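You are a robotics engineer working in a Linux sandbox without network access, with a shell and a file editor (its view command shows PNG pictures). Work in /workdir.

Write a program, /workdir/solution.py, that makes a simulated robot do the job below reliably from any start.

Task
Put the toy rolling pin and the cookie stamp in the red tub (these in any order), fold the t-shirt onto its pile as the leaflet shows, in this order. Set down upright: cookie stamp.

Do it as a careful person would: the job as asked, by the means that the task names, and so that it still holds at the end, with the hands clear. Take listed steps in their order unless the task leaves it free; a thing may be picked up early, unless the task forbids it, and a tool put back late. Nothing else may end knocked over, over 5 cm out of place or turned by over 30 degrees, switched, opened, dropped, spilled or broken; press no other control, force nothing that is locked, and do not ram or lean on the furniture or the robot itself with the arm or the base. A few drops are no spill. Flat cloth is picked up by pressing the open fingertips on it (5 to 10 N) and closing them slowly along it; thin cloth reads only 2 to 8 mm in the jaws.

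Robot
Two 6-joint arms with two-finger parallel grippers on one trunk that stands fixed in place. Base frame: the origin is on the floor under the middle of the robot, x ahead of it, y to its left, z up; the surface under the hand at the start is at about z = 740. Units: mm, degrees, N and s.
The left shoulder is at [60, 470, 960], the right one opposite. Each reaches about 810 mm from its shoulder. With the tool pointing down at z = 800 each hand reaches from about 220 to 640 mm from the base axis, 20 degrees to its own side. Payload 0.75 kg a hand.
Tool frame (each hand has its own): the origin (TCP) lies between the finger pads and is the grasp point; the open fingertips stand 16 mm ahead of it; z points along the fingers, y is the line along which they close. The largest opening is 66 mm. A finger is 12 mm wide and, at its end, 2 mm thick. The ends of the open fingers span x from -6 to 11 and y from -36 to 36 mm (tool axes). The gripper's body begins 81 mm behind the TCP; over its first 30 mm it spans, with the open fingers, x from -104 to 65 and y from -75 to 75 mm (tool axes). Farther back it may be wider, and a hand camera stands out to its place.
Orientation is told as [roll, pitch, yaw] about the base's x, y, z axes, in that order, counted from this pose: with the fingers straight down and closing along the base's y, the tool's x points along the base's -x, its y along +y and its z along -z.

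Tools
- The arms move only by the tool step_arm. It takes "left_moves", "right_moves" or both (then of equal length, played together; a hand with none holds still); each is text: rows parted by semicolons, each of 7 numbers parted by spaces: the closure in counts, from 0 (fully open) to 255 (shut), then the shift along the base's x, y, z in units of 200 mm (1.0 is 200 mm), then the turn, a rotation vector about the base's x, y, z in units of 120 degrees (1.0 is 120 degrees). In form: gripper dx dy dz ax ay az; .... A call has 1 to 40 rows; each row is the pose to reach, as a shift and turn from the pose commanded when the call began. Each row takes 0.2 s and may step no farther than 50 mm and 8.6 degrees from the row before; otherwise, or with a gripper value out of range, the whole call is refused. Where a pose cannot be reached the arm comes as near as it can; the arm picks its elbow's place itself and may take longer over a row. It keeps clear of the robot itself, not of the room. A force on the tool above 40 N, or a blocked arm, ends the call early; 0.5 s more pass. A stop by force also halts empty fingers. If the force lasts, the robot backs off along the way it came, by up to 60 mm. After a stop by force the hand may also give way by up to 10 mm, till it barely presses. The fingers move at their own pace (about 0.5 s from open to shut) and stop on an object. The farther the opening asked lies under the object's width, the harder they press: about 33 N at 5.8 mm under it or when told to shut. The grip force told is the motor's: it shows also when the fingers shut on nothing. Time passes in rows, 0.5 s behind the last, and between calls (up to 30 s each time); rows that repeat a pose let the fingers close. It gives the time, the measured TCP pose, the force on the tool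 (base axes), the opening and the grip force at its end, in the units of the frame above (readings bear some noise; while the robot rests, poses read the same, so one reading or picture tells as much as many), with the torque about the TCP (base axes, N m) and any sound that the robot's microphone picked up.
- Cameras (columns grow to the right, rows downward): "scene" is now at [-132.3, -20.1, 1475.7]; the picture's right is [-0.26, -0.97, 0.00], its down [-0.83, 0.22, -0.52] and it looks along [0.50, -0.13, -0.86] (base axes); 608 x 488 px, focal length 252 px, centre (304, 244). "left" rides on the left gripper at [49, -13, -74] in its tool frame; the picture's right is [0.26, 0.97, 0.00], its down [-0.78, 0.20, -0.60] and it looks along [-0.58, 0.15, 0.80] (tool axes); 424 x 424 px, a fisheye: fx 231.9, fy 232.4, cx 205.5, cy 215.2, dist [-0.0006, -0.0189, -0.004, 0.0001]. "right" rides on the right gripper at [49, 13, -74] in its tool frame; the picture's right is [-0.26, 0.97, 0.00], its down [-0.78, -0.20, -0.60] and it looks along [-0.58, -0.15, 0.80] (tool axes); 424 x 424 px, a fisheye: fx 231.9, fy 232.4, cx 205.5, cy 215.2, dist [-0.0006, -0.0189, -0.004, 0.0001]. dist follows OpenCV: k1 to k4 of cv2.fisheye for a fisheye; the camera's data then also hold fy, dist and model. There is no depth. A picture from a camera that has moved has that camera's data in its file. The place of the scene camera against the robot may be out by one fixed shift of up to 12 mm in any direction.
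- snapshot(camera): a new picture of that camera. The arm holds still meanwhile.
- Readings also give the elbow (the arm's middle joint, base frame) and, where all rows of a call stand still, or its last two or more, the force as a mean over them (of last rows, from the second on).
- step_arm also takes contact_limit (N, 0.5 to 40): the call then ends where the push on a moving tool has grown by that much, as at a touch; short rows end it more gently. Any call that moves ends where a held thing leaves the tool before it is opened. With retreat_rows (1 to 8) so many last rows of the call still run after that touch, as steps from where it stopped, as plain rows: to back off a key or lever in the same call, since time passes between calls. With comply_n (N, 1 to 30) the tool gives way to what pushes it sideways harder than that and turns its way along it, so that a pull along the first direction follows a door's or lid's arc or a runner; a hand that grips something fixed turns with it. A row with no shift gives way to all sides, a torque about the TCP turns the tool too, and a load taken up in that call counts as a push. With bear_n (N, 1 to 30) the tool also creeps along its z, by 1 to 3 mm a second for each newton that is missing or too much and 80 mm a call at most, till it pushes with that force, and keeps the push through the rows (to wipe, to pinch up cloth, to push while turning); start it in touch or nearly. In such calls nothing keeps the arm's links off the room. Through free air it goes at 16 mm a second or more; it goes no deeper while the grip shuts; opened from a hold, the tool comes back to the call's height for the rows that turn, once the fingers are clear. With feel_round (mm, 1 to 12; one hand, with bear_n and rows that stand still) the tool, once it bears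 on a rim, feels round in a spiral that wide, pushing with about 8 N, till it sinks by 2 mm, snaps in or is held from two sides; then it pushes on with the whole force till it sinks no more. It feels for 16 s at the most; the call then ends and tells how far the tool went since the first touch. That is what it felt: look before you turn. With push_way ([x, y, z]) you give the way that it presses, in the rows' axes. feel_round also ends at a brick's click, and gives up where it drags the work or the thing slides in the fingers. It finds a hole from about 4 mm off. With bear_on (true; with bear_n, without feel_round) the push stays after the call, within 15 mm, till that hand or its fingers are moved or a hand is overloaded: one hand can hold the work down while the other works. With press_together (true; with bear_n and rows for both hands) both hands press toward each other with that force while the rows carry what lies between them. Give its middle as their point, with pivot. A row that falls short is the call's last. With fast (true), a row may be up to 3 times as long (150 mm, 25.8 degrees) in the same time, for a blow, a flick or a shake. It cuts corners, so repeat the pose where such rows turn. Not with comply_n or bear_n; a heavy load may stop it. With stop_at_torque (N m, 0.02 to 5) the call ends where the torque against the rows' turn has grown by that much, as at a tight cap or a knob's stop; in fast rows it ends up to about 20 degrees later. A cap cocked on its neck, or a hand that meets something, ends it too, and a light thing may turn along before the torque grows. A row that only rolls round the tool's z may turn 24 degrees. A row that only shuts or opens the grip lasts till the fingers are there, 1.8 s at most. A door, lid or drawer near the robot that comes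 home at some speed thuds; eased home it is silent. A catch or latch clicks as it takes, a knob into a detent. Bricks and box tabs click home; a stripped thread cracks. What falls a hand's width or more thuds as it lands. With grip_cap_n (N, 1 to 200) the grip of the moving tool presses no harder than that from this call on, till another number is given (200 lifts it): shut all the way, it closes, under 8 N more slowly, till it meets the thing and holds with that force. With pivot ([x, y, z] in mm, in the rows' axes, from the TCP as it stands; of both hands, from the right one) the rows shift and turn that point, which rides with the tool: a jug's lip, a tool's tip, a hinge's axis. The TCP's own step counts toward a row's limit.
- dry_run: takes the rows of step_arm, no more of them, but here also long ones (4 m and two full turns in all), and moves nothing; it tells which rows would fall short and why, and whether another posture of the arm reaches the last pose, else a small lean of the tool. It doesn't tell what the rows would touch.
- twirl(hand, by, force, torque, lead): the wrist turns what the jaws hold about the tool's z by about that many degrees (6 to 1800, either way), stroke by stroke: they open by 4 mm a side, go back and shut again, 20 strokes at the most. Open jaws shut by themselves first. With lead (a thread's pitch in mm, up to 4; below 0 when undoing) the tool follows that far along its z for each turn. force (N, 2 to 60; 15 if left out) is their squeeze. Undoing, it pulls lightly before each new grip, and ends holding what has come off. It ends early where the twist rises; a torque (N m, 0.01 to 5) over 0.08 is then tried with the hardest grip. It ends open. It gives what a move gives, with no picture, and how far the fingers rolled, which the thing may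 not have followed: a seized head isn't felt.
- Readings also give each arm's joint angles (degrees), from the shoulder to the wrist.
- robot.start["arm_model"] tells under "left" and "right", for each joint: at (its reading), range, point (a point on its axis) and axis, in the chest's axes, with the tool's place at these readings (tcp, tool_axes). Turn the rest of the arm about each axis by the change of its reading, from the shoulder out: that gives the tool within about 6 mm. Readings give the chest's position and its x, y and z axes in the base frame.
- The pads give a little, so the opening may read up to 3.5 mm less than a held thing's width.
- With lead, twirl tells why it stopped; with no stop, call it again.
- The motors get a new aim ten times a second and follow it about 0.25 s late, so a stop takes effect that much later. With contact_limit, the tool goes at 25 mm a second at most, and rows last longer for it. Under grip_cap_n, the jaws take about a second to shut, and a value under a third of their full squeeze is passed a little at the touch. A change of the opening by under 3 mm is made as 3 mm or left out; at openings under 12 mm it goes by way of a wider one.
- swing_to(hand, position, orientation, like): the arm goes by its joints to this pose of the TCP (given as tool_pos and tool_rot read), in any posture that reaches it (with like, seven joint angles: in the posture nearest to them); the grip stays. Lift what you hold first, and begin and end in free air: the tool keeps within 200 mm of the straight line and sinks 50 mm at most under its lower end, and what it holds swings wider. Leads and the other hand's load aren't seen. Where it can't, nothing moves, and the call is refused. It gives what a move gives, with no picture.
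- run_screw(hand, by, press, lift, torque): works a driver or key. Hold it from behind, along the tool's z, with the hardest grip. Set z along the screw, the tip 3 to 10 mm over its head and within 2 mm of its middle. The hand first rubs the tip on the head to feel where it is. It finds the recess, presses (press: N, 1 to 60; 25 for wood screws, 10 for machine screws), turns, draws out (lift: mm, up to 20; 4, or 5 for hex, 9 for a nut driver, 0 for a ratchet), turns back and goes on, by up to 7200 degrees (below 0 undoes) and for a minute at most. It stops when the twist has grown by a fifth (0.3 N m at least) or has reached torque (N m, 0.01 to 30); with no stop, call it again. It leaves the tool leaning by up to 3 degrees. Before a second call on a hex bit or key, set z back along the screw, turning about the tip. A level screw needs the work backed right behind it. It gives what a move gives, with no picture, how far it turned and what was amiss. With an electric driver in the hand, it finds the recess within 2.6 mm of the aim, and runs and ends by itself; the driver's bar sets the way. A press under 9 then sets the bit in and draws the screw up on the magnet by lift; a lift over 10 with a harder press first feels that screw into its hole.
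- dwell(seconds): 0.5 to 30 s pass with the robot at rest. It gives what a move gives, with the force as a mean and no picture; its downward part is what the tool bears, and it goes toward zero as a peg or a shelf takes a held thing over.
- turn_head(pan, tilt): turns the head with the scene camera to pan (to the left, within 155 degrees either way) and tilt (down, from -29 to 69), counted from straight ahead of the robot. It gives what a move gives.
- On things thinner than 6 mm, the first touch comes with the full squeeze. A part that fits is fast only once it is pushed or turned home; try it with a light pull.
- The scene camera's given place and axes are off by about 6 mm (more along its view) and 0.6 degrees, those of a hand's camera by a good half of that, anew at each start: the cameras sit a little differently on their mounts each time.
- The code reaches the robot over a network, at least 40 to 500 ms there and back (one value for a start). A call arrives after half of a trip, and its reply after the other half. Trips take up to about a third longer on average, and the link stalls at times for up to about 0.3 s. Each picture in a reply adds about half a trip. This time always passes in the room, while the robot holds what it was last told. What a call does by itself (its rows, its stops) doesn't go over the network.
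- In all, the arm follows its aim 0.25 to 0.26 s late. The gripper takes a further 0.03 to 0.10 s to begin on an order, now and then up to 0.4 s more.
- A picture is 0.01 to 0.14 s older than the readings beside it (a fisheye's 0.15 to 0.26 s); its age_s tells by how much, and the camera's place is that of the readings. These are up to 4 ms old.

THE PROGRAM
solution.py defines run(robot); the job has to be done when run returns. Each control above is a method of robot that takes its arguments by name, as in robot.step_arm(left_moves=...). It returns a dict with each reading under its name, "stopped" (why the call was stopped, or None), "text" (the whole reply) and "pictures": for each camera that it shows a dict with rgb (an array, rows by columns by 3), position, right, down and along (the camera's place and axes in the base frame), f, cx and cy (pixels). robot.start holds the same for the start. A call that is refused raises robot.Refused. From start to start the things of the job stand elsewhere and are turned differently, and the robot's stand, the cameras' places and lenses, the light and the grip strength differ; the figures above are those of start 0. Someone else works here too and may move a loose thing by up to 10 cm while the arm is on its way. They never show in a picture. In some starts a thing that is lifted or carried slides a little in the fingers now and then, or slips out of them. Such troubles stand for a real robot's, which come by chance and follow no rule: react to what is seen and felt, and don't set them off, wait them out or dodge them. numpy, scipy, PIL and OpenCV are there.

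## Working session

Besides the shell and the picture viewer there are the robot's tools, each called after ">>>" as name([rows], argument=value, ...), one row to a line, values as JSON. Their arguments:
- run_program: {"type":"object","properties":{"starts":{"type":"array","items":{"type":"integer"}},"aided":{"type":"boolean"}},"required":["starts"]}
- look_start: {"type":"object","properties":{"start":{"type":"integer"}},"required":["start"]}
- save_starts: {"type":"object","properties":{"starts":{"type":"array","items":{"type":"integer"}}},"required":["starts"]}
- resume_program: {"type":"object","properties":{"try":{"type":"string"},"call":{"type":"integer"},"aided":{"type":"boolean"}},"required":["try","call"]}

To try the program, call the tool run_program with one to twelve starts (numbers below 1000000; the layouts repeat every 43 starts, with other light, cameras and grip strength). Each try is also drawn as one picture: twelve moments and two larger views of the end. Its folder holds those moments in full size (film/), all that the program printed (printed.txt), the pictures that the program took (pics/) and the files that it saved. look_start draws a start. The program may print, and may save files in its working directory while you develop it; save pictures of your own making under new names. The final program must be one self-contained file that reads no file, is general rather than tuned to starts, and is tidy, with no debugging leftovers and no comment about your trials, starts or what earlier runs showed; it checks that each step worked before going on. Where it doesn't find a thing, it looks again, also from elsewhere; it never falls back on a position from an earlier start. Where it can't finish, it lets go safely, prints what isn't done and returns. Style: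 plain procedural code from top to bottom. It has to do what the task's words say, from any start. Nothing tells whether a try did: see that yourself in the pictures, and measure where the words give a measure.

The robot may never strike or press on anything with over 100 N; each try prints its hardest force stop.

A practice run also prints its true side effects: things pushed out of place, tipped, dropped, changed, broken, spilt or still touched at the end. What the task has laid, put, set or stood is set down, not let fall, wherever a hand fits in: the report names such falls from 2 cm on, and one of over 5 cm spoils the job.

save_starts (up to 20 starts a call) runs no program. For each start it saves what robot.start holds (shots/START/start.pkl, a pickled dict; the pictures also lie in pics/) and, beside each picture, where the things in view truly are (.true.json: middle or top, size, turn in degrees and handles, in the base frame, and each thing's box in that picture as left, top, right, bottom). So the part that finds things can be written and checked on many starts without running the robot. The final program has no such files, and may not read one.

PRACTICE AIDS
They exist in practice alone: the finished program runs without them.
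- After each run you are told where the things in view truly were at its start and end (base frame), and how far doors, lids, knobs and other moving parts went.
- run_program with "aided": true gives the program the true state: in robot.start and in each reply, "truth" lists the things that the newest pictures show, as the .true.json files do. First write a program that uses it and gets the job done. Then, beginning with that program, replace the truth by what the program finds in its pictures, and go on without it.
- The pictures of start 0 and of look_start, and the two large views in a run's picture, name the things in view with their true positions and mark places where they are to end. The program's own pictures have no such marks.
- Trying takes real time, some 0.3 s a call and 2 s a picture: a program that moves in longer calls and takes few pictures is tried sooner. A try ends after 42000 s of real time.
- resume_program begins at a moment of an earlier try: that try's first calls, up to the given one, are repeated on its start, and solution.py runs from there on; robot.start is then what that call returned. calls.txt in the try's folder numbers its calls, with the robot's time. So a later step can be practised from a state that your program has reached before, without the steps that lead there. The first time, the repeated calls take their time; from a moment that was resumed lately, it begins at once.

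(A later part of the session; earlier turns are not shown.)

```bash
cd /workdir && cat src/c_calib.py src/c_toys.py
```

```text
# ---------------------------------------------------------------- calibration
# The joints read a few degrees off, which would leave one fingertip in the air over thin cloth.

# Where each hand looks from: along and across the shirt, height, yaw, and the size and heading of its lean.
LOOKOUTS = {"left": ((200, 170, 140, -90, 25, -90), (20, 74, 120, 0, 14, 0)),
            "right": ((240, 20, 150, 15, 18, 15), (200, -40, 140, -90, 20, 90))}
LIKELY_ERRORS = np.r_[np.tile((0.6, 0.6, 0.7, 2.5, 2.5, 2.5), 2), 8, 8, np.full(12, 4.5)]


def edge_offsets(camera, spots, normals, within):
    """How many pixels along its normal each spot lies from the shirt's edge, and whether an edge is seen there."""
    steps = np.arange(-within, within + 1)
    columns, rows = np.float32(spots.T[..., None] + normals.T[..., None] * steps)
    teal, clear = (cv2.remap(image, columns, rows, cv2.INTER_LINEAR) for image in (tealness(camera), camera["clear"]))
    fall = np.maximum(teal[:, :-2] - teal[:, 2:], 0) * (np.minimum(clear[:, :-2], clear[:, 2:]) > 0.99)
    fall *= np.abs(np.arange(fall.shape[1]) - fall.argmax(1)[:, None]) <= 2
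    return fall @ steps[1:-1] / (fall.sum(1) + 1e-9), fall.sum(1) > 1.5


def fit_errors(shots, outline):
    """The joint errors and the outline's shift that lay it on the shirt's edges in all shots; None if none do."""
    ring = np.vstack([np.linspace(corner, following, int(span(following - corner) / 6), endpoint=False)
                      for corner, following in zip(outline, np.roll(outline, -1, 0))])

    def project(errors):
        joints = dict(zip(HANDS, errors[:12].reshape(2, 6)))
        return np.array([np.stack(pixels(displaced(camera, *bend(hand, *frame, joints[hand])), ring + at(errors[12:14], 0) + own), 1)
                         for (hand, frame, camera), own in zip(shots, errors[14:].reshape(-1, 3))])

    errors = np.zeros(len(LIKELY_ERRORS))
    for within in 40, 32, 24, 18, 12, 8, 6, 4:
        spots = project(errors)
        along = np.roll(spots, -1, 1) - np.roll(spots, 1, 1)
        size = np.linalg.norm(along, axis=2)
        normals = along[..., ::-1] * (1, -1) / size[..., None]
        offsets, seen = map(np.array, zip(*[edge_offsets(shot[2], *lines, within) for shot, *lines in zip(shots, spots, normals)]))
        weights = 1 / np.hypot(1, size[seen] / 12) / np.hypot(1, 3 * offsets[seen] / within)

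        def misfit(trial):
            return weights * (((project(trial) - spots) * normals).sum(2) - offsets)[seen]

        errors = least_squares(lambda trial: np.r_[misfit(trial), 3 * trial / LIKELY_ERRORS], errors, max_nfev=4).x
    note("fit", 10 * errors[:14], errors[14:], seen.sum(1), 100 * np.median(np.abs(misfit(errors))))
    return errors if seen.sum(1).min() > 30 and np.median(np.abs(misfit(errors))) < 1 else None


def calibrate():
    """Learn the errors of the joints and of the head camera's place by looking at the spread shirt with both hands."""
    for higher in 0, 40:
        shirt, shots = find_flat_shirt(), []
        for hand, lookouts in LOOKOUTS.items():
            for along, across, height, yaw, lean, toward in lookouts:
                point = at(shirt.point(along, across), TABLE + height + higher)
                move({hand: [way(point + 25 * UP, yaw, lean * unit(toward)), way(point)]}, step=48)
                shots.append((hand, read_frame(hand), look(hand)))
            park(hand)
        errors = fit_errors(shots, shirt.outlines[0])
        if errors is not None:
            state.errors, state.head_error = dict(zip(HANDS, errors[:12].reshape(2, 6))), at(errors[12:14], 0)
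            for hand in HANDS:
                state.pose[hand][:6] = read_pose(hand)[:6]
            return


# ---------------------------------------------------------------- toys
# middle, grip and carry are heights over the toy's foot and the table; spot is its place in the tub.

TOYS = {
    "cookie stamp": SimpleNamespace(shape=STAMP, middle=31, grip=34, carry=56, width=29, radius=70, twist=0, spot=(-64, 16, 0)),
    "rolling pin": SimpleNamespace(shape=PIN, middle=16, grip=7, carry=78, width=31, radius=100, twist=90, spot=(4, -15, 4)),
}
PADS_BEHIND_TIPS = 7
GRIP_LEAN = 13
PROPPED_RISE = 12  # of the pin's middle, when one handle rests on the tub's rim
GOOD_FIT = 0.6


def search(what, finder):
    """What finder makes of the head camera's picture, trying other head poses while it is unsure."""
    park(*HANDS)
    for pan, tilt in (None, None), (-15, 50), (5, 55), (-35, 55), (-15, 62):
        if pan is not None:
            state.reply = state.robot.turn_head(pan=pan, tilt=tilt)
        found = finder(look("scene"))
        if found is not None and found.fit > GOOD_FIT:
            return found
    raise Trouble(f"the {what} is not to be seen")


def find_tub():
    return search("red tub", lambda camera: match(camera, redness(camera), TUB, at((500, 150), TUB_RIM), 0, 300, 90, 150))


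def find_toy(name, tub):
    toy, middle = TOYS[name], at(tub.place - (60, 60, 0), TABLE + TOYS[name].middle)
    return search(name, lambda camera: match(camera, paleness(camera), toy.shape, middle, 0, 240, toy.twist, toy.radius))


def holds(toy):
    return -10 < gap("left") - toy.width < 5


def close_on(toy):
    """Shut the jaws and tell whether the toy is between them."""
    closing = [way(opening=toy.width + 8), way(opening=toy.width - 2), way(opening=0), way()]
    if not move({"left": closing}, touching=True):
        move({"left": closing[2:]}, touching=True)
    return holds(toy)


def pick(toy, found, opening):
    """Look at the toy from close by, grip it and tell whether it is in the jaws."""
    for _ in range(3):
        outward = bearing("left", found.place)
        yaw = outward + 20 + wrap(found.yaw - outward - 20, 180) if toy.twist else outward
        grip = found.place + (toy.grip - toy.middle) * UP
        over = grip + 50 * UP - 15 * unit(yaw)
        move({"left": [way(at(over, TABLE + 130), yaw, 10 * unit(yaw), opening), way(over)]})
        camera = look("left")
        seen = match(camera, paleness(camera), toy.shape, found.place, found.yaw, 45, toy.twist / 4, toy.radius)
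        if seen.fit < GOOD_FIT:
            return False
        moved, found = span(seen.place - found.place), seen
        if moved < 20:
            break
    yaw += wrap(found.yaw - yaw, 180) if toy.twist else 0
    grip = at(found.place + PADS_BEHIND_TIPS * unit(yaw), grip[2])
    if move({"left": [way(grip + 40 * UP, yaw, GRIP_LEAN * unit(yaw)), way(grip)]}, step=20) and close_on(toy):
        return True
    move({"left": [way(opening=opening), way(), way(here("left") + 80 * UP)]})
    return False


def spot_in(tub, toy):
    along, across, yaw = toy.spot
    return at(tub.place + along * unit(tub.yaw) + across * unit(tub.yaw + 90), TUB_FLOOR + toy.middle), tub.yaw + yaw


def set_in_tub(toy, tub):
    """Carry the held toy to the tub and set it down there; false if that did not work."""
    height = TABLE + toy.carry + toy.grip
    for _ in range(3):
        spot, yaw = spot_in(tub, toy)
        yaw = yaw if toy.twist else bearing("left", spot)
        lifted = way(at(here("left"), height), 0.75 * state.pose["left"][3] + 0.25 * yaw)
        move({"left": [lifted, way(at(spot, height), yaw, GRIP_LEAN * unit(yaw))]}, step=30)
        if not holds(toy):
            return False
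        camera = look("left")
        still, moved = (match(camera, redness(camera), TUB, tub.place, tub.yaw, shift, twist, 150) for shift, twist in ((12, 4), (130, 40)))
        if moved.fit < max(still.fit + 0.2, GOOD_FIT) or span(moved.place - tub.place) < 25:
            break
        tub = moved
    spot += PADS_BEHIND_TIPS * unit(yaw)
    for share in 0, 0.2, 0.4:
        low = at(spot + share * (tub.place - spot), TUB_FLOOR + toy.grip - 2)
        arrived = move({"left": [way(at(low, height), yaw, GRIP_LEAN * unit(yaw)), way(low + 12 * UP)]}, step=15)
        arrived = arrived and go("left", low, step=5, touching=True)
        if arrived or not holds(toy):
            break
    arrived = arrived and holds(toy)
    move({"left": [way(opening=toy.width + 11), way(), way(at(here("left"), TUB_RIM + 50))]}, step=25)
    return arrived


def look_in_tub():
    """The tub as the empty hand sees it, and the toys in it, each marked if it has to be set anew."""
    tub = find_tub()
    for _ in range(3):
        over = at(tub.place - 55 * unit(tub.yaw), TUB_RIM + 60)
        move({"left": [way(over + 50 * UP, tub.yaw, 0, OPEN), way(over)]})
        camera, expected = look("left"), tub
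        tub = match(camera, redness(camera), TUB, tub.place, tub.yaw, 130, 30, 150)
        if tub.fit < GOOD_FIT:
            tub = find_tub()
        elif span(tub.place - expected.place) < 35:
            break
    inside = {}
    for name, toy in TOYS.items():
        spot, yaw = spot_in(tub, toy)
        for along in 0, 65, 130:
            seen = match(camera, paleness(camera), toy.shape, spot + along * unit(tub.yaw), yaw, 45, toy.twist / 4, toy.radius)
            if seen.fit > GOOD_FIT or toy.twist:
                break
        seen.astray = abs((seen.place - spot) @ unit(tub.yaw)) > 22
        if toy.twist and seen.astray:
            seen.place[2] += PROPPED_RISE
        if seen.fit > GOOD_FIT and abs((seen.place - tub.place) @ unit(tub.yaw + 90)) < 45:
            inside[name] = seen
    if len(inside) == len(TOYS):
        inside["cookie stamp"].astray = False
    return tub, inside


def put_toys_in_tub():
    set_down = set()
    for _ in range(9):
        tub, inside = look_in_tub()
        wanting = [name for name in TOYS if name not in set_down or name not in inside or inside[name].astray]
        if not wanting:
            return tub
        name = max(wanting, key=lambda name: name in inside)
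        toy = TOYS[name]
        found, opening = (inside[name], toy.width + 14) if name in inside else (find_toy(name, tub), 58)
        set_down.discard(name)
        if pick(toy, found, opening) and set_in_tub(toy, tub):
            set_down.add(name)
    raise Trouble("the toys could not be set in the tub")
```

```bash
cd /workdir && cat src/d_shirt.py
```

```text
# ---------------------------------------------------------------- cloth

# The hands' way as they lay the strip down: to the right, height, and what each mm of further width adds to these.
TO_AND_FRO = ((3, 362, 2, 0), (18, 300, 2, 0), (188, 140, 1, 1), (138, 115, 0.85, 0.8), (92, 75, 0.55, 0.5), (43, 40, 0.25, 0.2), (0, 18, 0, 0))
HEM_GRIP, SHOULDER_GRIP = (20, 74), (357, 76)
P = dict(wider=(3, 9), width=155, tol=7, gain=0.8, inset=42, taut=5, fast=45, drop=16, mid=5, back=80, far=0, leans=(25, 20), leans2=(30, 29))


def trace_shirt(camera, z):
    """The outline of the largest teal patch on the table, and those of the print in it."""
    middle, half, grain = at((450, -200), z), 400, 1.5
    patch = (plan_view(camera, tealness(camera), middle, half, grain) > 0.5).astype(np.uint8)
    contours, family = cv2.findContours(patch, cv2.RETR_CCOMP, cv2.CHAIN_APPROX_NONE)
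    if not contours:
        return None
    areas = [cv2.contourArea(contour) * grain**2 for contour in contours]
    largest = np.argmax(areas)
    chosen = [largest] + [i for i, parent in enumerate(family[0, :, 3]) if parent == largest and areas[i] > 300]
    outlines = [middle + grain * np.c_[contours[i][:, 0, ::-1] - half, np.zeros(len(contours[i]))] for i in chosen]
    return SimpleNamespace(outlines=outlines, points=outlines[0], fit=areas[largest] / 25000)


def shirt_outlines(z):
    return search("t-shirt", lambda camera: trace_shirt(camera, z)).outlines


def edge(points, along, outward, start, end):
    """Middle and heading of the outline's outward side between two shares of its length."""
    length, out = points @ along, points @ outward
    share = (length - length.min()) / np.ptp(length)
    stretch = (share > start) & (share < end)
    side = stretch & (out > (out[stretch].min() + out[stretch].max()) / 2)
    slope = np.polyfit(length[side], out[side], 1)[0]
    return points[side].mean(0), heading(along + slope * outward)


def flat_shirt(camera, origin, guess, yaw, shift, twist, radius):
    """Where the spread shirt's point origin lies, and which way its collar points."""
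    shape = [SHIRT[0] - at(origin, 0)]
    found = match(camera, tealness(camera), shape, at(guess, CLOTH + 1), yaw, shift, twist, radius)
    found.place = at(found.place, CLOTH)
    found.outlines = [found.place + shape[0] @ turn(found.yaw * UP).T]
    found.point = lambda u, v: found.place + (u - origin[0]) * unit(found.yaw) + (v - origin[1]) * unit(found.yaw + 90)
    return found


def find_flat_shirt():
    return search("t-shirt", lambda camera: flat_shirt(camera, (200, 0), at((500, -150), 0), 0, 250, 45, 300))


def outward_side(hand, point, yaw):
    """Of the two level directions square to the jaws' travel, the one away from the shoulder."""
    outward = bearing(hand, point)
    return unit(outward + wrap(yaw - outward, 180))


def grip_pose(hand, point, yaw, opening, most_lean, least_lean=0):
    """A pose with both fingertips flat on the cloth, turned from yaw only as far as reach needs."""
    to_outward = wrap(bearing(hand, point) - yaw, 180)
    for share in np.linspace(0, 1, 21):
        angle = yaw + share * to_outward
        for lean in range(least_lean, (most_lean if share < 1 else 44) + 1):
            pose = way(at(point, TABLE - 10), angle, lean * outward_side(hand, point, angle), opening)
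            if slack(hand, pose) >= 0:
                break
        if slack(hand, pose) >= 0:
            break
    pose[2] = point[2] + 8 * np.sin(np.radians(lean))
    return pose


def hover(grips, outlines):
    """Bring the fingers just over their places and shift these to where the cloth is seen from there.

    Gives that shift, or None if the cloth is not there.
    """
    move({hand: [pose + np.r_[height * UP, 0, 0, 0, 0] for height in (80, 28 + span(pose[4:6]))]
          for hand, pose in grips.items()}, step=45)
    shifts, weights = [], []
    for hand, pose in grips.items():
        camera, point = look(hand), at(pose, max(outlines[0][0, 2], CLOTH + 3))
        shape = [(outline - point) * (1, 1, 0) for outline in outlines]
        shape[0] = np.vstack([shape[0], shape[0] + (CLOTH + 3 - point[2]) * UP]) if point[2] > CLOTH + 5 else shape[0]
        seen = match(camera, tealness(camera), shape, point, 0, 30, 8, 95 if len(shape) == 1 else 135, blur=5)
        shifts.append(seen.place - point)
        weights.append(max(seen.fit - 0.5, 0))
    if not any(weights):
        return None
    shift = np.average(shifts, 0, weights)
    for pose in grips.values():
        pose[:3] += shift
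    return shift


def press(grips, force):
    """Lower the fingers onto the cloth; gives the points to aim at so that they press with that force."""
    move({hand: [way(pose[:3] + 14 * UP), way(pose[:3] - 5 * UP)] for hand, pose in grips.items()}, step=10, touching=True)
    return {hand: here(hand) - UP * np.clip((force - state.reply[hand + "_wrist_force"][2]) / 0.7, -3, 12) for hand in grips}


def pinch(grips, nudges, thickness=2.7, force=9):
    """Pinch the cloth through all its plies; a hand that catches too few tries again, shifted by its nudge."""
    empty = dict(grips)
    for attempt, enough in enumerate((thickness, 0.9 * thickness, 1.4)):
        low = press(empty, force + 2 * attempt)
        closing = ((0, 1), (1.2, 0.75), (0, 0.5), (1.2, 0.25), (0, 0), (-1.2, 0), (-2.4, 0), (-3.6, 0))
        if not move({hand: [way(low[hand] - deeper * UP, opening=share * pose[6]) for deeper, share in closing]
                     for hand, pose in empty.items()}, step=12, pressing=True):
            move({hand: [way(opening=0), way(), way()] for hand in empty}, pressing=True)
        empty = {hand: pose for hand, pose in empty.items() if gap(hand) < enough}
        if not empty:
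            return
        for hand, pose in empty.items():
            pose += np.r_[nudges[hand], 0, 0, 0, 4]
        move({hand: [way(opening=pose[6]), way(), way(at(here(hand), pose[2] + 20)), way(pose[:3] + 20 * UP)]
              for hand, pose in empty.items()}, step=20)
    raise Trouble("the t-shirt could not be pinched")


def carry(ways, step):
    move(ways, step)
    if state.reply["stopped"] or min(gap(hand) for hand in ways) < 1:
        raise Trouble("the t-shirt did not stay in the fingers")


def let_go(away, opening=26):
    """Open the jaws and draw the fingers out of the cloth, each hand toward its own side."""
    ways = {}
    for hand, side in away.items():
        point = here(hand)
        inward = np.clip(0.15 * (reach(hand, point) - 400), -20, 40) * unit(bearing(hand, point) + 180)
        ways[hand] = [way(opening=opening), way(point + 0.5 * UP), way(point + 12 * side + 12 * UP),
                      way(point + 20 * side + 48 * UP), way(point + 20 * side + inward + 115 * UP)]
    move(ways, step=25, touching=True)


def take_hem(shirt):
    """Pinch the hem at the left fold line, first sliding the shirt nearer where the left hand could not hold it well.

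    Gives the shirt as it then lies, and the hand's pose.
    """
    slid = False
    for _ in range(4):
        fold = shirt.point(*HEM_GRIP)
        shift = np.array([-np.clip(fold[0] - 290, 0, 31), -68 - fold[1], 0])
        if slid or shift[1] < 15:
            grips = {"left": grip_pose("left", fold, shirt.yaw, 40, 25)}
            if hover(grips, shirt.outlines) is not None:
                pinch(grips, {"left": 6 * unit(shirt.yaw)})
                return shirt, grips["left"]
        else:
            spot = shirt.point(36, 122)
            grips = {"left": grip_pose("left", spot, bearing("left", spot), 40, 42)}
            slid = hover(grips, shirt.outlines) is not None
            if slid:
                low, pose = press(grips, 7)["left"], grips["left"]
                end = way(low - 4 * UP + 1.1 * shift, pose[3] - 0.12 * shift[1], 0.6 * at(pose[4:6], 0))
                move({"left": [way(low), end]}, step=14, pressing=True)
        shirt = find_flat_shirt()
    raise Trouble("the t-shirt's hem is not where it was seen")


def take_shoulder(shirt, hem):
    """Draw the shirt by its hem within the right hand's reach and pinch the shoulder at the same fold line."""
    shoulder = shirt.point(*SHOULDER_GRIP)
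    pull = np.clip(1.4 * (reach("right", shoulder) - 650), 0, max(hem[0] - 280, 0)) * unit(heading(hem[:3] - shoulder))
    carry({"left": [way(at(hem, CLOTH + 14) + pull, lean=25 * unit(bearing("left", hem[:3] + pull)))]}, step=20)
    for shift in 50, 120:
        shirt = flat_shirt(look("scene"), (337, -60), shirt.point(337, -60) + pull, shirt.yaw, shift, 20, 200)
        grips = {"right": grip_pose("right", shirt.point(*SHOULDER_GRIP), shirt.yaw + 22, 40, 36)}
        if hover(grips, shirt.outlines) is not None:
            pinch(grips, {"right": -9 * unit(shirt.yaw)})
            return grips["right"]
        park("right")
    raise Trouble("the t-shirt's shoulder is not where it was seen")


def held_widths():
    """The strip's width at each of the hands that hold its left edge, or None if it is not in view."""
    hem, line = here("left"), here("right") - here("left")
    seen = trace_shirt(look("scene"), CLOTH + 8)
    if seen is None:
        return None
    along, leftward = ((seen.points - hem) @ unit(heading(line) + angle) for angle in (0, 90))
    stations = [station for station in range(20, 280, 15) if np.any(np.abs(along - station) < 4)]
    if len(stations) < 12:
        return None
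    cuts = [leftward[np.abs(along - station) < 4] for station in stations]
    slope, right = theilslopes([cut.min() for cut in cuts], stations, method="joint")[:2]
    left = np.median([cut.max() for cut in cuts[6:]])
    note("held", left, left - right, left - right - slope * span(line), "r", [cut.min() for cut in cuts[::3]], "l", [cut.max() for cut in cuts[::3]])
    return left - right - slope * np.array([0, span(line)])


def laying_place(near, half, tub):
    """Middle and heading for the strip's left edge: as far to the left as the tub and the right hand's reach allow."""
    places = []
    for yaw in range(0, -15, -2):
        slope, far = np.tan(np.radians(yaw)), near + 2 * half * unit(yaw)[0]
        by_reach = SHOULDER["right"][1] + np.sqrt(730**2 - (far - SHOULDER["right"][0]) ** 2) - slope * (far - near)
        by_tub = tub.place[1] - 104 - slope * (tub.place[0] - 105 - near)
        places.append((at((near, min(by_reach, by_tub)), CLOTH) + half * unit(yaw), yaw))
    return max(places, key=lambda place: place[0][1])


def fold_sides_in(tub):
    """Lift the shirt by one fold line and lay it down to and fro, so that both sides turn to its back."""
    shirt = find_flat_shirt()
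    end_x = max(shirt.point(0, 0)[0] - 30, 310)
    shirt, left = take_hem(shirt)
    right = take_shoulder(shirt, left)
    hem, shoulder, clear = read_pose("left")[:3], right[:3], at(state.pose["left"][4:6], 0)
    start, half, first_yaw = (hem + shoulder) / 2, span(shoulder - hem) / 2 + 1, heading(shoulder - hem)
    end, last_yaw = laying_place(end_x, half, tub)

    def line(middle, yaw, out, height, left_lean):
        """Both hands' poses, each so far to the right of a line and so high over it."""
        ends = at(middle, CLOTH) + np.outer((-half, half), unit(yaw)) + np.outer(out, unit(yaw - 90)) + np.outer(height, UP)
        centre, taut = ends.mean(0), half * (ends[1] - ends[0]) / np.linalg.norm(ends[1] - ends[0])
        turned = heading(taut) - first_yaw
        return way(centre - taut, left[3] + turned, left_lean), way(centre + taut, right[3] + turned, 0)

    lift = [line(start, first_yaw, out, height, clear) for out, height in ((0, 40), (30, 160), (40, 290))]
    wider = np.array(P["wider"], float)
    for attempt in range(3):
        lay = [line(end, last_yaw, out + more_out * wider, height + more_up * wider, 25 * unit(-70))
               for out, height, more_out, more_up in TO_AND_FRO]
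        for lines in lift + lay[:1], lay[1:]:
            carry(dict(zip(HANDS, zip(*lines))), step=26)
        widths = held_widths()
        if widths is None or np.abs(widths - P["width"]).max() < P["tol"] + 3 * attempt:
            break
        lift, wider = lay[-2:0:-1], np.clip(wider + P["gain"] * (P["width"] - widths), -25, 45)
    let_go({hand: unit(last_yaw + 90) for hand in HANDS})


def measure_strip():
    """Axis, width and ends of the shirt with its sides folded in."""
    outlines = shirt_outlines(CLOTH + 10)
    outline = outlines[0]
    (left, left_yaw), (right, right_yaw) = (edge(outline, unit(0), unit(side), 0.2, 0.8) for side in (90, -90))
    yaw, middle = (left_yaw + right_yaw) / 2, at((left + right) / 2, CLOTH + 2)
    along = (outline - middle) @ unit(yaw)
    note("folded", yaw, (left - right) @ unit(yaw + 90), np.ptp(along), middle, len(outlines))
    return SimpleNamespace(outlines=outlines, yaw=yaw, width=(left - right) @ unit(yaw + 90),
                           near=middle + along.min() * unit(yaw), far=middle + along.max() * unit(yaw))


def across(centre, yaw, half, leans, opening=None):
    """Poses for both hands on a line across the shirt, leaning toward each other."""
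    return [way(centre + side * half * unit(yaw + 90) + 8 * np.sin(np.radians(lean)) * UP, yaw - 90, -side * lean * unit(yaw + 90), opening)
            for side, lean in zip((1, -1), leans)]


def laying_lines(pile, half):
    """The hands' way down onto the pile, kept within the left hand's reach, and how far that bends it."""
    lines, bent = [], 0
    for out, height in (185 + P["far"], 205), (180 + P["far"], 180), (110, 125), (45, 65), (0, P["drop"]):
        centre = at(pile.place + (out - P["back"]) * unit(pile.yaw), PILE_TOP + 2 + height)
        left = centre + half * unit(pile.yaw + 90)
        short = max(reach("left", left) - min(752 + 0.25 * height, 785), 0)
        lines.append(across(centre - short * unit(bearing("left", left)), pile.yaw, half, P["leans2"]))
        bent = max(bent, short)
    return lines, bent


def fold_onto_pile(strip, pile):
    """Lift the strip by its middle and lay it on the pile, so that the hem comes to lie under the collar.

    The fingers hold the turned-in sides near their inner edges, or these would swing out as they hang.
    """
    if laying_lines(pile, 40)[1] > 40:
        raise Trouble("the pile could not be brought within reach of both hands")
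    along = unit(strip.yaw)
    middle = (strip.near + strip.far) / 2 + P["mid"] * along
    grips = dict(zip(HANDS, across(middle, strip.yaw, max(strip.width / 2 - P["inset"], 35), P["leans"], 44)))
    grips["left"] = grip_pose("left", at(grips["left"], CLOTH + 2), strip.yaw - 90, 44, P["leans"][0] + 1, P["leans"][0])
    shift = hover(grips, strip.outlines)
    if shift is None:
        raise Trouble("the half-folded t-shirt is not where it was seen")
    pile = SimpleNamespace(place=pile.place + shift + 7 * unit(pile.yaw + 90), yaw=pile.yaw)
    pinch(grips, {"left": 5 * unit(strip.yaw + 90), "right": 5 * unit(strip.yaw - 90)}, thickness=5, force=10)
    middle, half = (grips["left"] + grips["right"])[:3] / 2, span(grips["left"] - grips["right"]) / 2 + P["taut"]
    lift = [across(at(middle + out * along, CLOTH + height), strip.yaw, half, leans)
            for out, height, leans in ((0, 40, P["leans"]), (10, 140, P["leans2"]), (-15, 240, P["leans2"]))]
    carry(dict(zip(HANDS, zip(*lift + laying_lines(pile, half)[0]))), step=P["fast"])
    let_go({hand: -unit(pile.yaw) for hand in HANDS}, opening=30)


# ---------------------------------------------------------------- the pile
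# The left hand cannot reach the pile's place, so the pile is pushed to the shirt and afterwards back.

def find_pile(guess=(420, -520), shift=260):
    pile = search("pile", lambda camera: match(camera, yellowness(camera), PILE, at(guess, PILE_TOP - 13), 0, shift, 50, 150))
    pile.yaw -= 2.5
    return pile


def push_pile(pile, goal, facing, most, clearance, lean):
    """Push the pile with the open fingertips at most so far along a smooth curve to the goal.

    facing is the way of the push, counted from the collar's. Gives the pose that the pile should then have.
    """
    normal, twist, chord = pile.yaw + facing, goal.yaw - pile.yaw, goal.place - pile.place
    off = wrap(heading(chord) - normal - twist / 2)
    skew, length = np.clip(off, -8, 8), span(chord)
    shares, pace = np.linspace(0, min(most / length, 1), 5), min(most, length) / 4
    bow = (off - skew) * np.clip(length / 50 - 1, 0, 1)
    bends = np.clip(np.diff(twist * shares + 6 * bow * shares * (1 - shares)), -0.4 * pace, 0.4 * pace)
    offset = np.clip(220 * bends.mean() / pace + 3 * skew, -28, 28)
    place, side = at(pile.place, TABLE + 8), 102 if facing == 180 else 90

    def fingers(back, height=0):
        point = place - (side + back) * unit(normal) + offset * unit(normal - 90) + height * UP
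        return way(point, normal - 180 if facing == 180 else normal, lean * unit(normal), OPEN)

    for room in clearance, clearance + 12:
        move({"right": [fingers(room, height) for height in (130, 45)]}, step=48)
        if move({"right": [fingers(room)]}, step=12, touching=True) and read_pose("right")[2] < place[2] + 7:
            break
    else:
        return pile
    ways = [fingers(0)]
    for bend in bends:
        place, normal = place + pace * unit(normal + 1.5 * skew + bend / 2), normal + bend
        ways.append(fingers(0))
    note("push", facing, "to", place, normal - facing, "off", offset, skew)
    move({"right": ways + [fingers(room), fingers(room + 8, 110)]}, step=15, touching=True)
    return SimpleNamespace(place=at(place, pile.place[2]), yaw=normal - facing)


def steer_pile(pile, goal, facing, clearance, lean, find):
    """Push the pile sideways to the goal in stages, allowing each time for how it strayed before."""
    strayed, turned = np.zeros(3), 0
    for stage in range(7):
        note("steer", pile.place, pile.yaw, goal.place, goal.yaw, strayed, turned)
        remaining = (goal.place[1] - pile.place[1]) * np.sign(facing)
        if remaining < 10:
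            break
        target = SimpleNamespace(place=goal.place - strayed * (1, 0, 0), yaw=goal.yaw - turned)
        most = min(0.6 * remaining, 110) if remaining > 60 else remaining - 2
        expected = push_pile(pile, target, facing, most, clearance if stage == 0 else max(clearance, 28), lean)
        pile = find(expected)
        strayed = 0.4 * strayed + 0.5 * np.clip(pile.place - expected.place, -15, 15)
        turned = 0.4 * turned + 0.5 * np.clip(pile.yaw - expected.yaw, -7, 7)
    return pile


def fetch_pile(pile, strip):
    """Bring the pile beside the strip, turned so that both hands reach all over it."""
    beside = strip.outlines[0][np.abs(strip.outlines[0][:, 0] - 405) < 50]
    goal = SimpleNamespace(place=at((376, beside[:, 1].min() - 112), pile.place[2]), yaw=17)
    for _ in range(3):
        pile = steer_pile(pile, goal, 90, 15, 15, lambda expected: find_pile(expected.place, 100))
        note("bent", laying_lines(pile, 40)[1])
        if laying_lines(pile, 40)[1] < 18 or pile.place[0] < goal.place[0] + 10:
            break
        pile = find_pile(push_pile(pile, goal, 180, pile.place[0] - goal.place[0], 25, 15).place, 100)
    return pile


def return_pile(pile, home, outline):
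    """Push the pile back to its place, following it by the outline of the shirt on top, or else by its own."""
    def find(expected):
        if outline is None:
            return find_pile(expected.place, 100)
        top = at(expected.place, PACKET_TOP)
        found = search("pile", lambda camera: match(camera, tealness(camera), [outline], top, expected.yaw, 90, 40, 150))
        return SimpleNamespace(place=at(found.place, home.place[2]), yaw=found.yaw)

    pile = steer_pile(pile, home, -90, 38, 30, find)
    if span(home.place - pile.place) > 40 or abs(home.yaw - pile.yaw) > 22:
        raise Trouble("the pile is not back in its place")
```

```bash
cd /workdir && cat src/e_run.py src/z_dev.py; cat r.sh; cat ed.py; cat default_job.txt
```

```text
# ---------------------------------------------------------------- the job

def begin(robot):
    state.robot, state.reply = robot, robot.start
    state.errors, state.head_error = {hand: np.zeros(6) for hand in HANDS}, np.zeros(3)
    state.pose = {hand: read_pose(hand) for hand in HANDS}
    state.drag = {hand: np.zeros(3) for hand in HANDS}
    state.sent = {hand: aim(hand, state.pose[hand], 0) for hand in HANDS}


def clear_hands():
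    """Lower what the hands still hold, let go of it and take them away."""
    shut = [hand for hand in HANDS if state.pose[hand][6] == 0]
    if shut:
        move({hand: [way(at(here(hand), min(here(hand)[2], PILE_TOP + 20)))] for hand in shut}, step=25, touching=True)
        move({hand: [way(opening=45), way()] for hand in shut}, touching=True)
    park(*HANDS)


def fold_shirt(tub):
    fold_sides_in(tub)
    strip, home = measure_strip(), find_pile()
    if abs(strip.width - PILE_SIZE[1] + 15) > 35:
        raise Trouble("the t-shirt's sides did not fold in")
    pile, outline = fetch_pile(home, strip), None
    try:
        fold_onto_pile(measure_strip(), pile)
        outline = (shirt_outlines(PACKET_TOP)[0] - pile.place) * (1, 1, 0) @ turn(pile.yaw * UP)
    finally:
        clear_hands()
        return_pile(pile, home, outline)
    if np.abs(np.r_[outline.max(0)[:2], -outline.min(0)[:2]] - np.tile(PILE_SIZE / 2, 2)).max() > 28:
        raise Trouble("the t-shirt does not lie square on its pile")


def run(robot):
    begin(robot)
    to_do = ["put the toys in the tub", "fold the t-shirt onto its pile"]
    try:
        calibrate()
        tub = put_toys_in_tub()
        to_do.pop(0)
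        fold_shirt(tub)
    except (Trouble, robot.Refused) as trouble:
        print(f"Not done: {'; '.join(to_do)} ({trouble}).")
    clear_hands()


# ================================================================ development harness
import os, time, traceback
def L(*a):
    with open('log.txt','a') as f: print(*a,file=f)
def I(x):
    if isinstance(x,dict): return {k[0]:I(v) for k,v in x.items()}
    if isinstance(x,str): return x
    return np.round(np.asarray(x,float)).astype(int).tolist()
def J(*a): return ' '.join(str(I(x)) for x in a).replace(', ',',').replace("'",'')
def note(*a): L('  N',J(*a))
D=SimpleNamespace(n=0,T={},t0=time.time(),m=0,ims=[])
def caller():
    return '<'.join([f.name for f in traceback.extract_stack()[::-1] if f.name not in ('caller','step_arm','play','move','go','<module>','run','<lambda>','match','snapshot','look','wrapper','real_run') and 'solution' in f.filename or f.filename=='<string>' and f.name!='<module>'][:2])
class Logged:
    def __init__(s,r): s.r=r; s.start=r.start; s.Refused=r.Refused
    def keep(s,r):
        D.n+=1
        for t in r.get('truth',[]): D.T[t['name']]=t
        return r
    def snapshot(s,**k): return s.keep(s.r.snapshot(**k))
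    def turn_head(s,**k): L('head',k); return s.keep(s.r.turn_head(**k))
    def step_arm(s,**k):
        r=s.keep(s.r.step_arm(**k)); old=state.reply; state.reply=r
        for h in HANDS:
            if h+'_moves' in k: L(f"#{D.n} {r['time_s']:.0f} [{time.time()-D.t0:.0f}] {caller()} {h[0]}",J(state.pose[h][:6],'e',read_pose(h)[:3]-here(h),'F',r[h+'_wrist_force']),'w',gap(h),J('q',r[h+'_joint angles']),'!! '+r['stopped'] if r['stopped'] else '')
        for l in r['text'].split('\n'):
            if l and not any(l.startswith(k) for k in ('time_s','left_','right_','chest','head','right joints','left joints','stopped','stops so')): L('  !>',l)
        return r
_match=match
def match(camera,image,shape,place,yaw,shift,twist,radius,blur=4):
    m=_match(camera,image,shape,place,yaw,shift,twist,radius,blur); D.m+=1
    L(f'  M{D.m} #{D.n}',caller(),J(m.place,m.yaw,'d',(m.place-place)[:2]),'fit %.2f'%m.fit)
    g=radius*1.15/100; im=np.stack([plan_view(camera,np.ascontiguousarray(camera['rgb'][...,c]),m.place,100,g) for c in(2,1,0)],-1)
    k=silhouette(camera,shape,m.place,m.yaw,100,g); im[plan_view(camera,camera['clear'],m.place,100,g)<.5]//=2; im[cv2.dilate(k,np.ones((3,3)))>k]=(255,0,255); im[98:103,100]=im[100,98:103]=255; im=im[::-1,::-1].copy()
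    cv2.putText(im,f'M{D.m} {m.fit:.2f}',(2,12),0,.45,(0,255,255),1); D.ims.append(im)
    ims=D.ims+[im*0]*(-len(D.ims)%9); cv2.imwrite('matches.png',np.vstack([np.hstack(ims[i:i+9]) for i in range(0,len(ims),9)]))
    return m
def joints(h,s):
    p,R=tool_frame(s); w=p-200*R[:,2]-SHOULDER[h]; az=heading(w); (_,e1,_),r=arm_angles(h,p,R); e1=np.radians(e1)
    f=w-306*(np.cos(e1)*unit(az)+np.sin(e1)*UP); f/=np.linalg.norm(f)
    n=unit(az+90); m=np.cross(f,R[:,2]); q6=np.degrees(np.arctan2(np.linalg.norm(m),f@R[:,2])); m/=np.linalg.norm(m)
    q5=np.degrees(np.arctan2(np.cross(n,m)@f,n@m)); q7=np.degrees(np.arctan2(np.cross(m,R[:,1])@R[:,2],m@R[:,1]))
    return az,78.8-np.degrees(e1),q5,q6,q7,r
_play=play
def play(poses,*a):
    for h,ps in poses.items():
        q=np.array([joints(h,s) for s in ps]); bad=(np.abs(q[:,4])>168)|(q[:,3]<10)|(q[:,3]>122)|(q[:,5]<130)|(np.abs(q[:,2])>100)
        if bad.any(): L('  ! wrist',caller(),h,J(q[bad.argmax()],ps[bad.argmax()]))
        sl=[slack(h,s) for s in ps]
        if min(sl)<-4: L('  ! short',caller(),h,J(min(sl),ps[np.argmin(sl)]))
    n=len(ps); ds=[apart(*[poses[h][i] if h in poses else state.pose[h] for h in HANDS]) for i in range(n)]; i=np.argmin([d.min() for d in ds])
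    if ds[i].min()<160: L('  ! near',caller(),i,n,J(ds[i].min(),np.unravel_index(ds[i].argmin(),(3,3))))
    return _play(poses,*a)
def shirt_truth(tag):
    t=D.T.get('teal t-shirt',{}); L('  T',tag,D.n,J(*[x for k in('top_z','corners','own_corners','neck') if k in t for x in(k[:3],t[k])]))
def view(tag,z=742,yaw=15):
    park('left','right'); o=trace_shirt(look('scene'),z+3).points; p=at((o.min(0)+o.max(0))/2,z)
    go('right',at(p+25*unit(yaw),z+270),yaw,-6*unit(yaw),66,step=48); c=look('right'); shirt_truth(tag)
    im=np.stack([plan_view(c,np.ascontiguousarray(c['rgb'][...,k]),p+6*UP,240,1.) for k in(2,1,0)],-1)[::-1,::-1][(20 if tag=='1' else 95):(461 if tag=='1' else 386),95:386].copy()
    im[20::50,::5]=255; im[::5,45::50]=255; cv2.imwrite(f'view_{tag}.png',im); park('right')
def side_view(tag):
    c=look('scene'); u,v=[int(x) for x in pixels(c,here('right')-90*UP)]; im=np.pad(c['rgb'][...,::-1],((60,60),(60,60),(0,0)))[v:v+120,u:u+120]
    cv2.imwrite(f'view_{tag}.png',cv2.resize(im,None,fx=2.5,fy=2.5,interpolation=cv2.INTER_CUBIC))
def pile_truth(tag):
    L('  P',tag,D.n,*[J(t['centre'],t['yaw']+90) for n,t in sorted(D.T.items()) if n.startswith('folded')])
def grade(pile):
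    o=trace_shirt(look('scene'),PILE_TOP+14).points; q=(o-pile.place)@turn(pile.yaw*UP); st=[q[abs(q[:,0]-u)<12,1] for u in(-70,-25,25,65)]
    L('  G',J('u',[q[:,0].min(),q[:,0].max()],'l',[s.max() if len(s) else 0 for s in st],'r',[s.min() if len(s) else 0 for s in st]))
    y,t=D.T.get('folded yellow t-shirt'),D.T.get('teal t-shirt')
    if y: f=lambda p:((np.array(p)-y['centre'])@turn((y['yaw']+90)*UP))[...,:2]; L('  G',J('cor',f(t['corners']),'hem',f(t['own_corners'][:2]),'neck',f(t['neck']),'top',t['top_z']))
def after(name,f,before=None):
    g=globals()[name]
    def wrapper(*a,**k):
        if before: before(*a)
        r=g(*a,**k); f(r,*a); return r
    globals()[name]=wrapper
after('calibrate',lambda r:L('  E',ERR()))
after('fold_sides_in',lambda r,t:view('1',yaw=90))
after('fetch_pile',lambda r,*a:(pile_truth('work'),L('  B',D.n,ERR())),lambda *a:pile_truth('home'))
after('fold_onto_pile',lambda r,s,p:(view('4',795),grade(p)))
after('return_pile',lambda r,*a:pile_truth('back'))
def again(e,**k):
    P.update(k); seterr(e); wake(); PL=find_pile((380,-260),80); fold_onto_pile(measure_strip(),PL)
real_run=run
def ALL(**k): P.update(k); real_run(state.robot)
def wake():
    for h in HANDS:
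        if state.pose[h][6]<12: state.pose[h][6]=0
    move({h:[way(here(h)+UP*25),way(here(h))] for h in HANDS})
def run(robot):
    begin(Logged(robot)); L(os.getcwd())
    for f in sorted(os.listdir('/workdir/q')):
        try: os.rename('/workdir/q/'+f,'/workdir/q_'+f); code=open('/workdir/q_'+f).read(); os.remove('/workdir/q_'+f); break
        except OSError: pass
    else: code=open('/workdir/default_job.txt').read()
    L('JOB',code)
    try: exec(code,globals())
    except Trouble as e: L('TROUBLE',e); print('TROUBLE',e)
    except Exception: L('TROUBLE',traceback.format_exc()); print(traceback.format_exc()[-400:])
def links(h,s):
    p,R=tool_frame(s); (az,e1,_),r=arm_angles(h,p,R); e1=np.radians(e1)
    return [SHOULDER[h],SHOULDER[h]+306*(np.cos(e1)*unit(az)+np.sin(e1)*UP),p-200*R[:,2],p-90*R[:,2]]
def apart(l,r):
    t=np.linspace(0,1,16)[:,None]; A,B=links('left',l),links('right',r)
    return np.array([[np.linalg.norm((A[i]+t*(A[i+1]-A[i]))[:,None]-(B[j]+t*(B[j+1]-B[j])),axis=2).min() for j in range(3)] for i in range(3)])
def cams(tag,names=('right','left','scene')):
    ims=[]
    for n in names:
        c=look(n); im=c['rgb'][...,::-1]
        if n=='scene':
            u,v=[int(x) for x in pixels(c,here('right')-90*UP)]; im=cv2.resize(np.pad(im,((70,70),(70,70),(0,0)))[v:v+140,u:u+140],(300,300),interpolation=cv2.INTER_CUBIC)
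        else: im=cv2.resize(im[::-1,::-1],(300,300),interpolation=cv2.INTER_AREA)
        ims.append(im)
    cv2.imwrite(f'cam_{tag}.png',np.vstack(ims))
def plan(tag,c=None,z=748):
    c=c or look('scene'); im=np.stack([plan_view(c,np.ascontiguousarray(c['rgb'][...,k]),at((500,-70),z),150,1.8) for k in(2,1,0)],-1)[::-1,::-1][:,50:251].copy(); cv2.imwrite(f'view_{tag}.png',im)
def profile(pile,tag='5',side=90):
    n=unit(pile.yaw+side); go('right',at(pile.place-170*n,900),pile.yaw+side,10*n,66,step=48); go('right',at(pile.place-150*n,800),None,46*n); c=look('right')
    u,z=np.meshgrid(np.arange(-125,126,1.)*np.sign(side),np.arange(850,729,-1.)); pts=at(pile.place-30*n,0)+u[...,None]*unit(pile.yaw)+z[...,None]*UP
    a,b=pixels(c,pts); cv2.imwrite(f'view_{tag}.png',cv2.remap(c['rgb'][...,::-1].copy(),a.astype(np.float32),b.astype(np.float32),cv2.INTER_CUBIC)); go('right',at(pile.place-170*n,900),None,10*n); park('right')
_carry=carry
def carry(ways,step):
    _carry(ways,step)
    if 'fold_sides_in' in caller() and here('left')[2]>1040 and state.robot.start.get('truth') is not None:
        look('scene'); t=D.T.get('teal t-shirt',{}); l=here('left'); R=turn(heading(here('right')-l)*UP); L('  N hang',J((np.array(t['own_corners'])-at(l,740))@R))
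def ERR(): return str(np.round(np.r_[state.errors['left'],state.errors['right'],state.head_error[:2]],2).tolist()).replace(' ','')
def seterr(e):
    e=np.array(e,float); state.errors=dict(zip(HANDS,e[:12].reshape(2,6))); state.head_error=at(e[12:],0)
    for h in HANDS: resync(h)
#!/bin/bash
cd /workdir; ./h.sh "$1" | sed 's/ N bent 0//; s/_start/_/'; for d in runs/$1; do echo -n "${d#runs/*start}:"; grep -E 'pinch<take' $d/log.txt | sed -E 's/.*take_\w+ (.).* w (\S+).*/\1\2/' | grep -vE '[45][0-9]\.' | tr '\n' ' '; cat $d/printed.txt | head -3; done; echo
n=$(ls -d runs/$1 | wc -l); c=$((n>7?6:n)); S=.55 python3 views.py 12 "$1/view_1.png"; cp v/a.png v/b.png; S=1 C=20 python3 views.py $c "$1/view_4.png"; python3 -c "
import cv2,numpy as np;a,b=cv2.imread('v/b.png'),cv2.imread('v/a.png');a=a[:,:160*$n];a=np.hstack([a[:,i*160+18:i*160+143] for i in range($n)]);w=max(a.shape[1],b.shape[1]);cv2.imwrite('v/a.png',np.vstack([np.pad(x,((0,0),(0,w-x.shape[1]),(0,0))) for x in(a,b)]))"
def sub(p,*pairs):
    p='/workdir/src/'+p; s=open(p).read()
    for a,b in zip(pairs[::2],pairs[1::2]):
        assert s.count(a)==1,(a,s.count(a)); s=s.replace(a,b)
    open(p,'w').write(s)
def between(p,a,b,new):
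    p='/workdir/src/'+p; s=open(p).read(); i=s.index(a); j=s.index(b,i) if b else len(s)
    open(p,'w').write(s[:i]+new+s[j:])
ALL()
```

```bash
cd /workdir && cat h.sh; ls runs | tail -12; grep -nE 'steer|push|P back|P home|!!' runs/049_start19/log.txt | cut -c1-200 | tail -42
```

```text
#!/bin/bash
for d in runs/$1; do echo -n "== ${d#runs/} "; grep -E '^  (N held|N folded|N bent|G|P home|P back) |^  !>|!!|TROUBLE|pinch<fold_onto' $d/log.txt | sed -E 's/ \[[0-9]+\] / /; s/ q \[.*\]//; s/^  //; s/<\w+//; s/ \[[-0-9,]+\] e .* w / /; s/^#[0-9]+ [0-9]+ pinch //; s/^G //; s/N folded (\S+ \S+).*/W \1/; s/N held \S+ (\S+ \S+).*/h \1/; s/^P (.)\w+ [0-9]+ \S+ \S+ \[(.*),770\]/\1 \2/; s/ cor .* hem/ hem/; s/^cor .* hem/hem/' | grep -vE '^[lr] [45][0-9]\.|! near' | awk '/^W/{if(n++)next}{print}' | tr '\n' ' ' | cut -c1-${W:-400}; echo; done | grep .
047_start9
048_start11
049_start12
049_start16
049_start17
049_start19
049_start2
049_start23
049_start24
049_start4
049_start5
049_start7
129:  N steer [367,-250,768] 16 [376,-238,768] 17 [-4,-8,0] 1
130:#102 231 [854] push_pile<steer_pile r [379,-369,793,106,-4,14] e [0,-2,0] F [3,-1,3] w 66.0 q [8,16,0,123,19,44,-113] 
131:#103 233 [855] push_pile<steer_pile r [379,-369,748,106,-4,14] e [0,3,-2] F [3,0,2] w 66.0 q [9,24,0,124,22,36,-117] 
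132:  N push 90 to [366,-241,748] 16 off -21 -8
133:#104 237 [859] push_pile<steer_pile r [381,-367,858,106,-4,14] e [2,3,-1] F [-2,1,-4] w 66.0 q [9,8,0,119,16,55,-108] 
136:  N steer [365,-243,768] 17 [376,-238,768] 17 [-2,-4,0] 1
163:  N steer [365,-243,768] 17 [382,-552,768] 25 [0,0,0] 0
164:#122 276 [1161] push_pile<steer_pile r [354,-112,793,-73,9,-29] e [-1,0,3] F [2,3,2] w 66.0 q [60,48,0,69,-23,85,139] 
165:#123 278 [1162] push_pile<steer_pile r [354,-112,748,-73,9,-29] e [-2,-2,-3] F [-8,-12,8] w 65.3 q [60,53,0,69,-24,80,141] 
166:  N push -90 to [362,-353,748] 6 off -28 -8
167:#124 283 [1201] push_pile<steer_pile r [375,-214,858,-84,3,-30] e [4,-1,-3] F [0,0,-4] w 66.0 q [50,32,0,86,-23,83,140] 
170:  N steer [370,-345,768] 5 [382,-552,768] 25 [4,4,0] -1
171:#127 291 [1206] push_pile<steer_pile r [375,-216,793,-85,3,-30] e [1,-2,5] F [2,3,2] w 66.0 q [50,38,0,89,-23,76,143] 
172:#128 293 [1208] push_pile<steer_pile r [375,-216,748,-85,3,-30] e [-2,0,-2] F [0,-1,3] w 66.0 q [50,44,0,89,-24,71,146] 
173:  N push -90 to [358,-454,748] 9 off -17 -8
174:#129 298 [1243] push_pile<steer_pile r [354,-317,858,-81,5,-30] e [3,2,1] F [-1,-2,-4] w 66.0 q [43,17,0,111,-28,72,137] 
177:  N steer [375,-442,768] 6 [382,-552,768] 25 [9,8,0] -1
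178:#132 306 [1249] push_pile<steer_pile r [388,-311,793,-84,3,-30] e [2,3,2] F [2,1,2] w 66.0 q [40,30,0,104,-29,66,139] 
179:#133 308 [1250] push_pile<steer_pile r [388,-311,748,-84,3,-30] e [-2,-1,-1] F [0,-1,3] w 66.0 q [40,36,0,105,-30,60,142] 
180:  N push -90 to [364,-507,748] 5 off -28 -8
181:#134 313 [1280] push_pile<steer_pile r [379,-369,858,-85,3,-30] e [-1,-1,-4] F [-2,-2,-4] w 66.0 q [34,16,0,114,-30,68,133] 
184:  N steer [374,-500,768] 2 [382,-552,768] 25 [8,7,0] -2
185:#137 321 [1285] push_pile<steer_pile r [341,-373,793,-88,1,-30] e [-3,0,0] F [1,2,2] w 66.0 q [37,21,0,122,-31,58,144] 
186:#138 322 [1286] push_pile<steer_pile r [341,-373,748,-88,1,-30] e [-3,-2,-1] F [-5,-3,4] w 66.0 q [37,29,0,122,-33,52,148] 
187:  N push -90 to [374,-550,748] 23 off 28 -8
188:#139 328 [1313] push_pile<steer_pile r [296,-435,858,-67,12,-28] e [1,1,-1] F [0,-2,-5] w 66.0 q [35,-5,0,142,-38,55,126] 
191:  N steer [384,-536,768] 18 [382,-552,768] 25 [8,10,0] -3
192:#142 334 [1318] push_pile<steer_pile r [318,-423,793,-72,9,-29] e [-1,0,2] F [1,0,2] w 66.0 q [34,12,0,138,-43,47,138] 
193:#143 336 [1319] push_pile<steer_pile r [318,-423,748,-72,9,-29] e [-2,-1,-1] F [-6,-1,11] w 65.5 q [34,22,0,138,-50,40,148] 
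194:  N push -90 to [386,-550,748] 24 off 28 -8
195:#144 341 [1333] push_pile<steer_pile r [306,-437,858,-66,12,-27] e [3,2,0] F [-1,-1,-5] w 66.0 q [33,-4,0,141,-39,54,124] 
198:  N steer [385,-541,768] 18 [382,-552,768] 25 [3,8,0] -4
199:#147 348 [1338] push_pile<steer_pile r [318,-428,793,-72,9,-29] e [3,1,3] F [1,0,2] w 66.0 q [33,12,0,138,-43,47,137] 
200:#148 349 [1339] push_pile<steer_pile r [318,-428,748,-72,9,-29] e [-3,-1,-2] F [-6,-2,11] w 65.5 q [33,22,0,139,-52,39,149] 
201:  N push -90 to [386,-550,748] 22 off 28 -8
202:#149 354 [1353] push_pile<steer_pile r [310,-434,858,-68,11,-28] e [0,1,-1] F [0,-2,-5] w 66.0 q [33,-3,0,140,-38,55,126] 
205:  N steer [386,-541,768] 21 [382,-552,768] 25 [1,8,0] -2
206:#152 361 [1359] push_pile<steer_pile r [315,-431,793,-69,11,-28] e [-1,-1,5] F [1,2,1] w 66.0 q [33,10,0,141,-45,45,136] 
207:#153 362 [1360] push_pile<steer_pile r [315,-431,748,-69,11,-28] e [-2,-1,-2] F [-13,-3,25] w 64.4 q [33,21,0,141,-54,38,150] 
208:  N push -90 to [388,-550,748] 24 off 28 -8
209:#154 364 [1361] push_pile<steer_pile r [306,-438,858,-66,12,-27] e [15,-1,-112] F [1,0,0] w 66.0 q [31,21,0,141,-57,36,149] !! stopped in row 3 (right hand): the force on the tool passed its limit
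212:  P back 156 [391,-543,750] 21 [386,-546,770] 21
```

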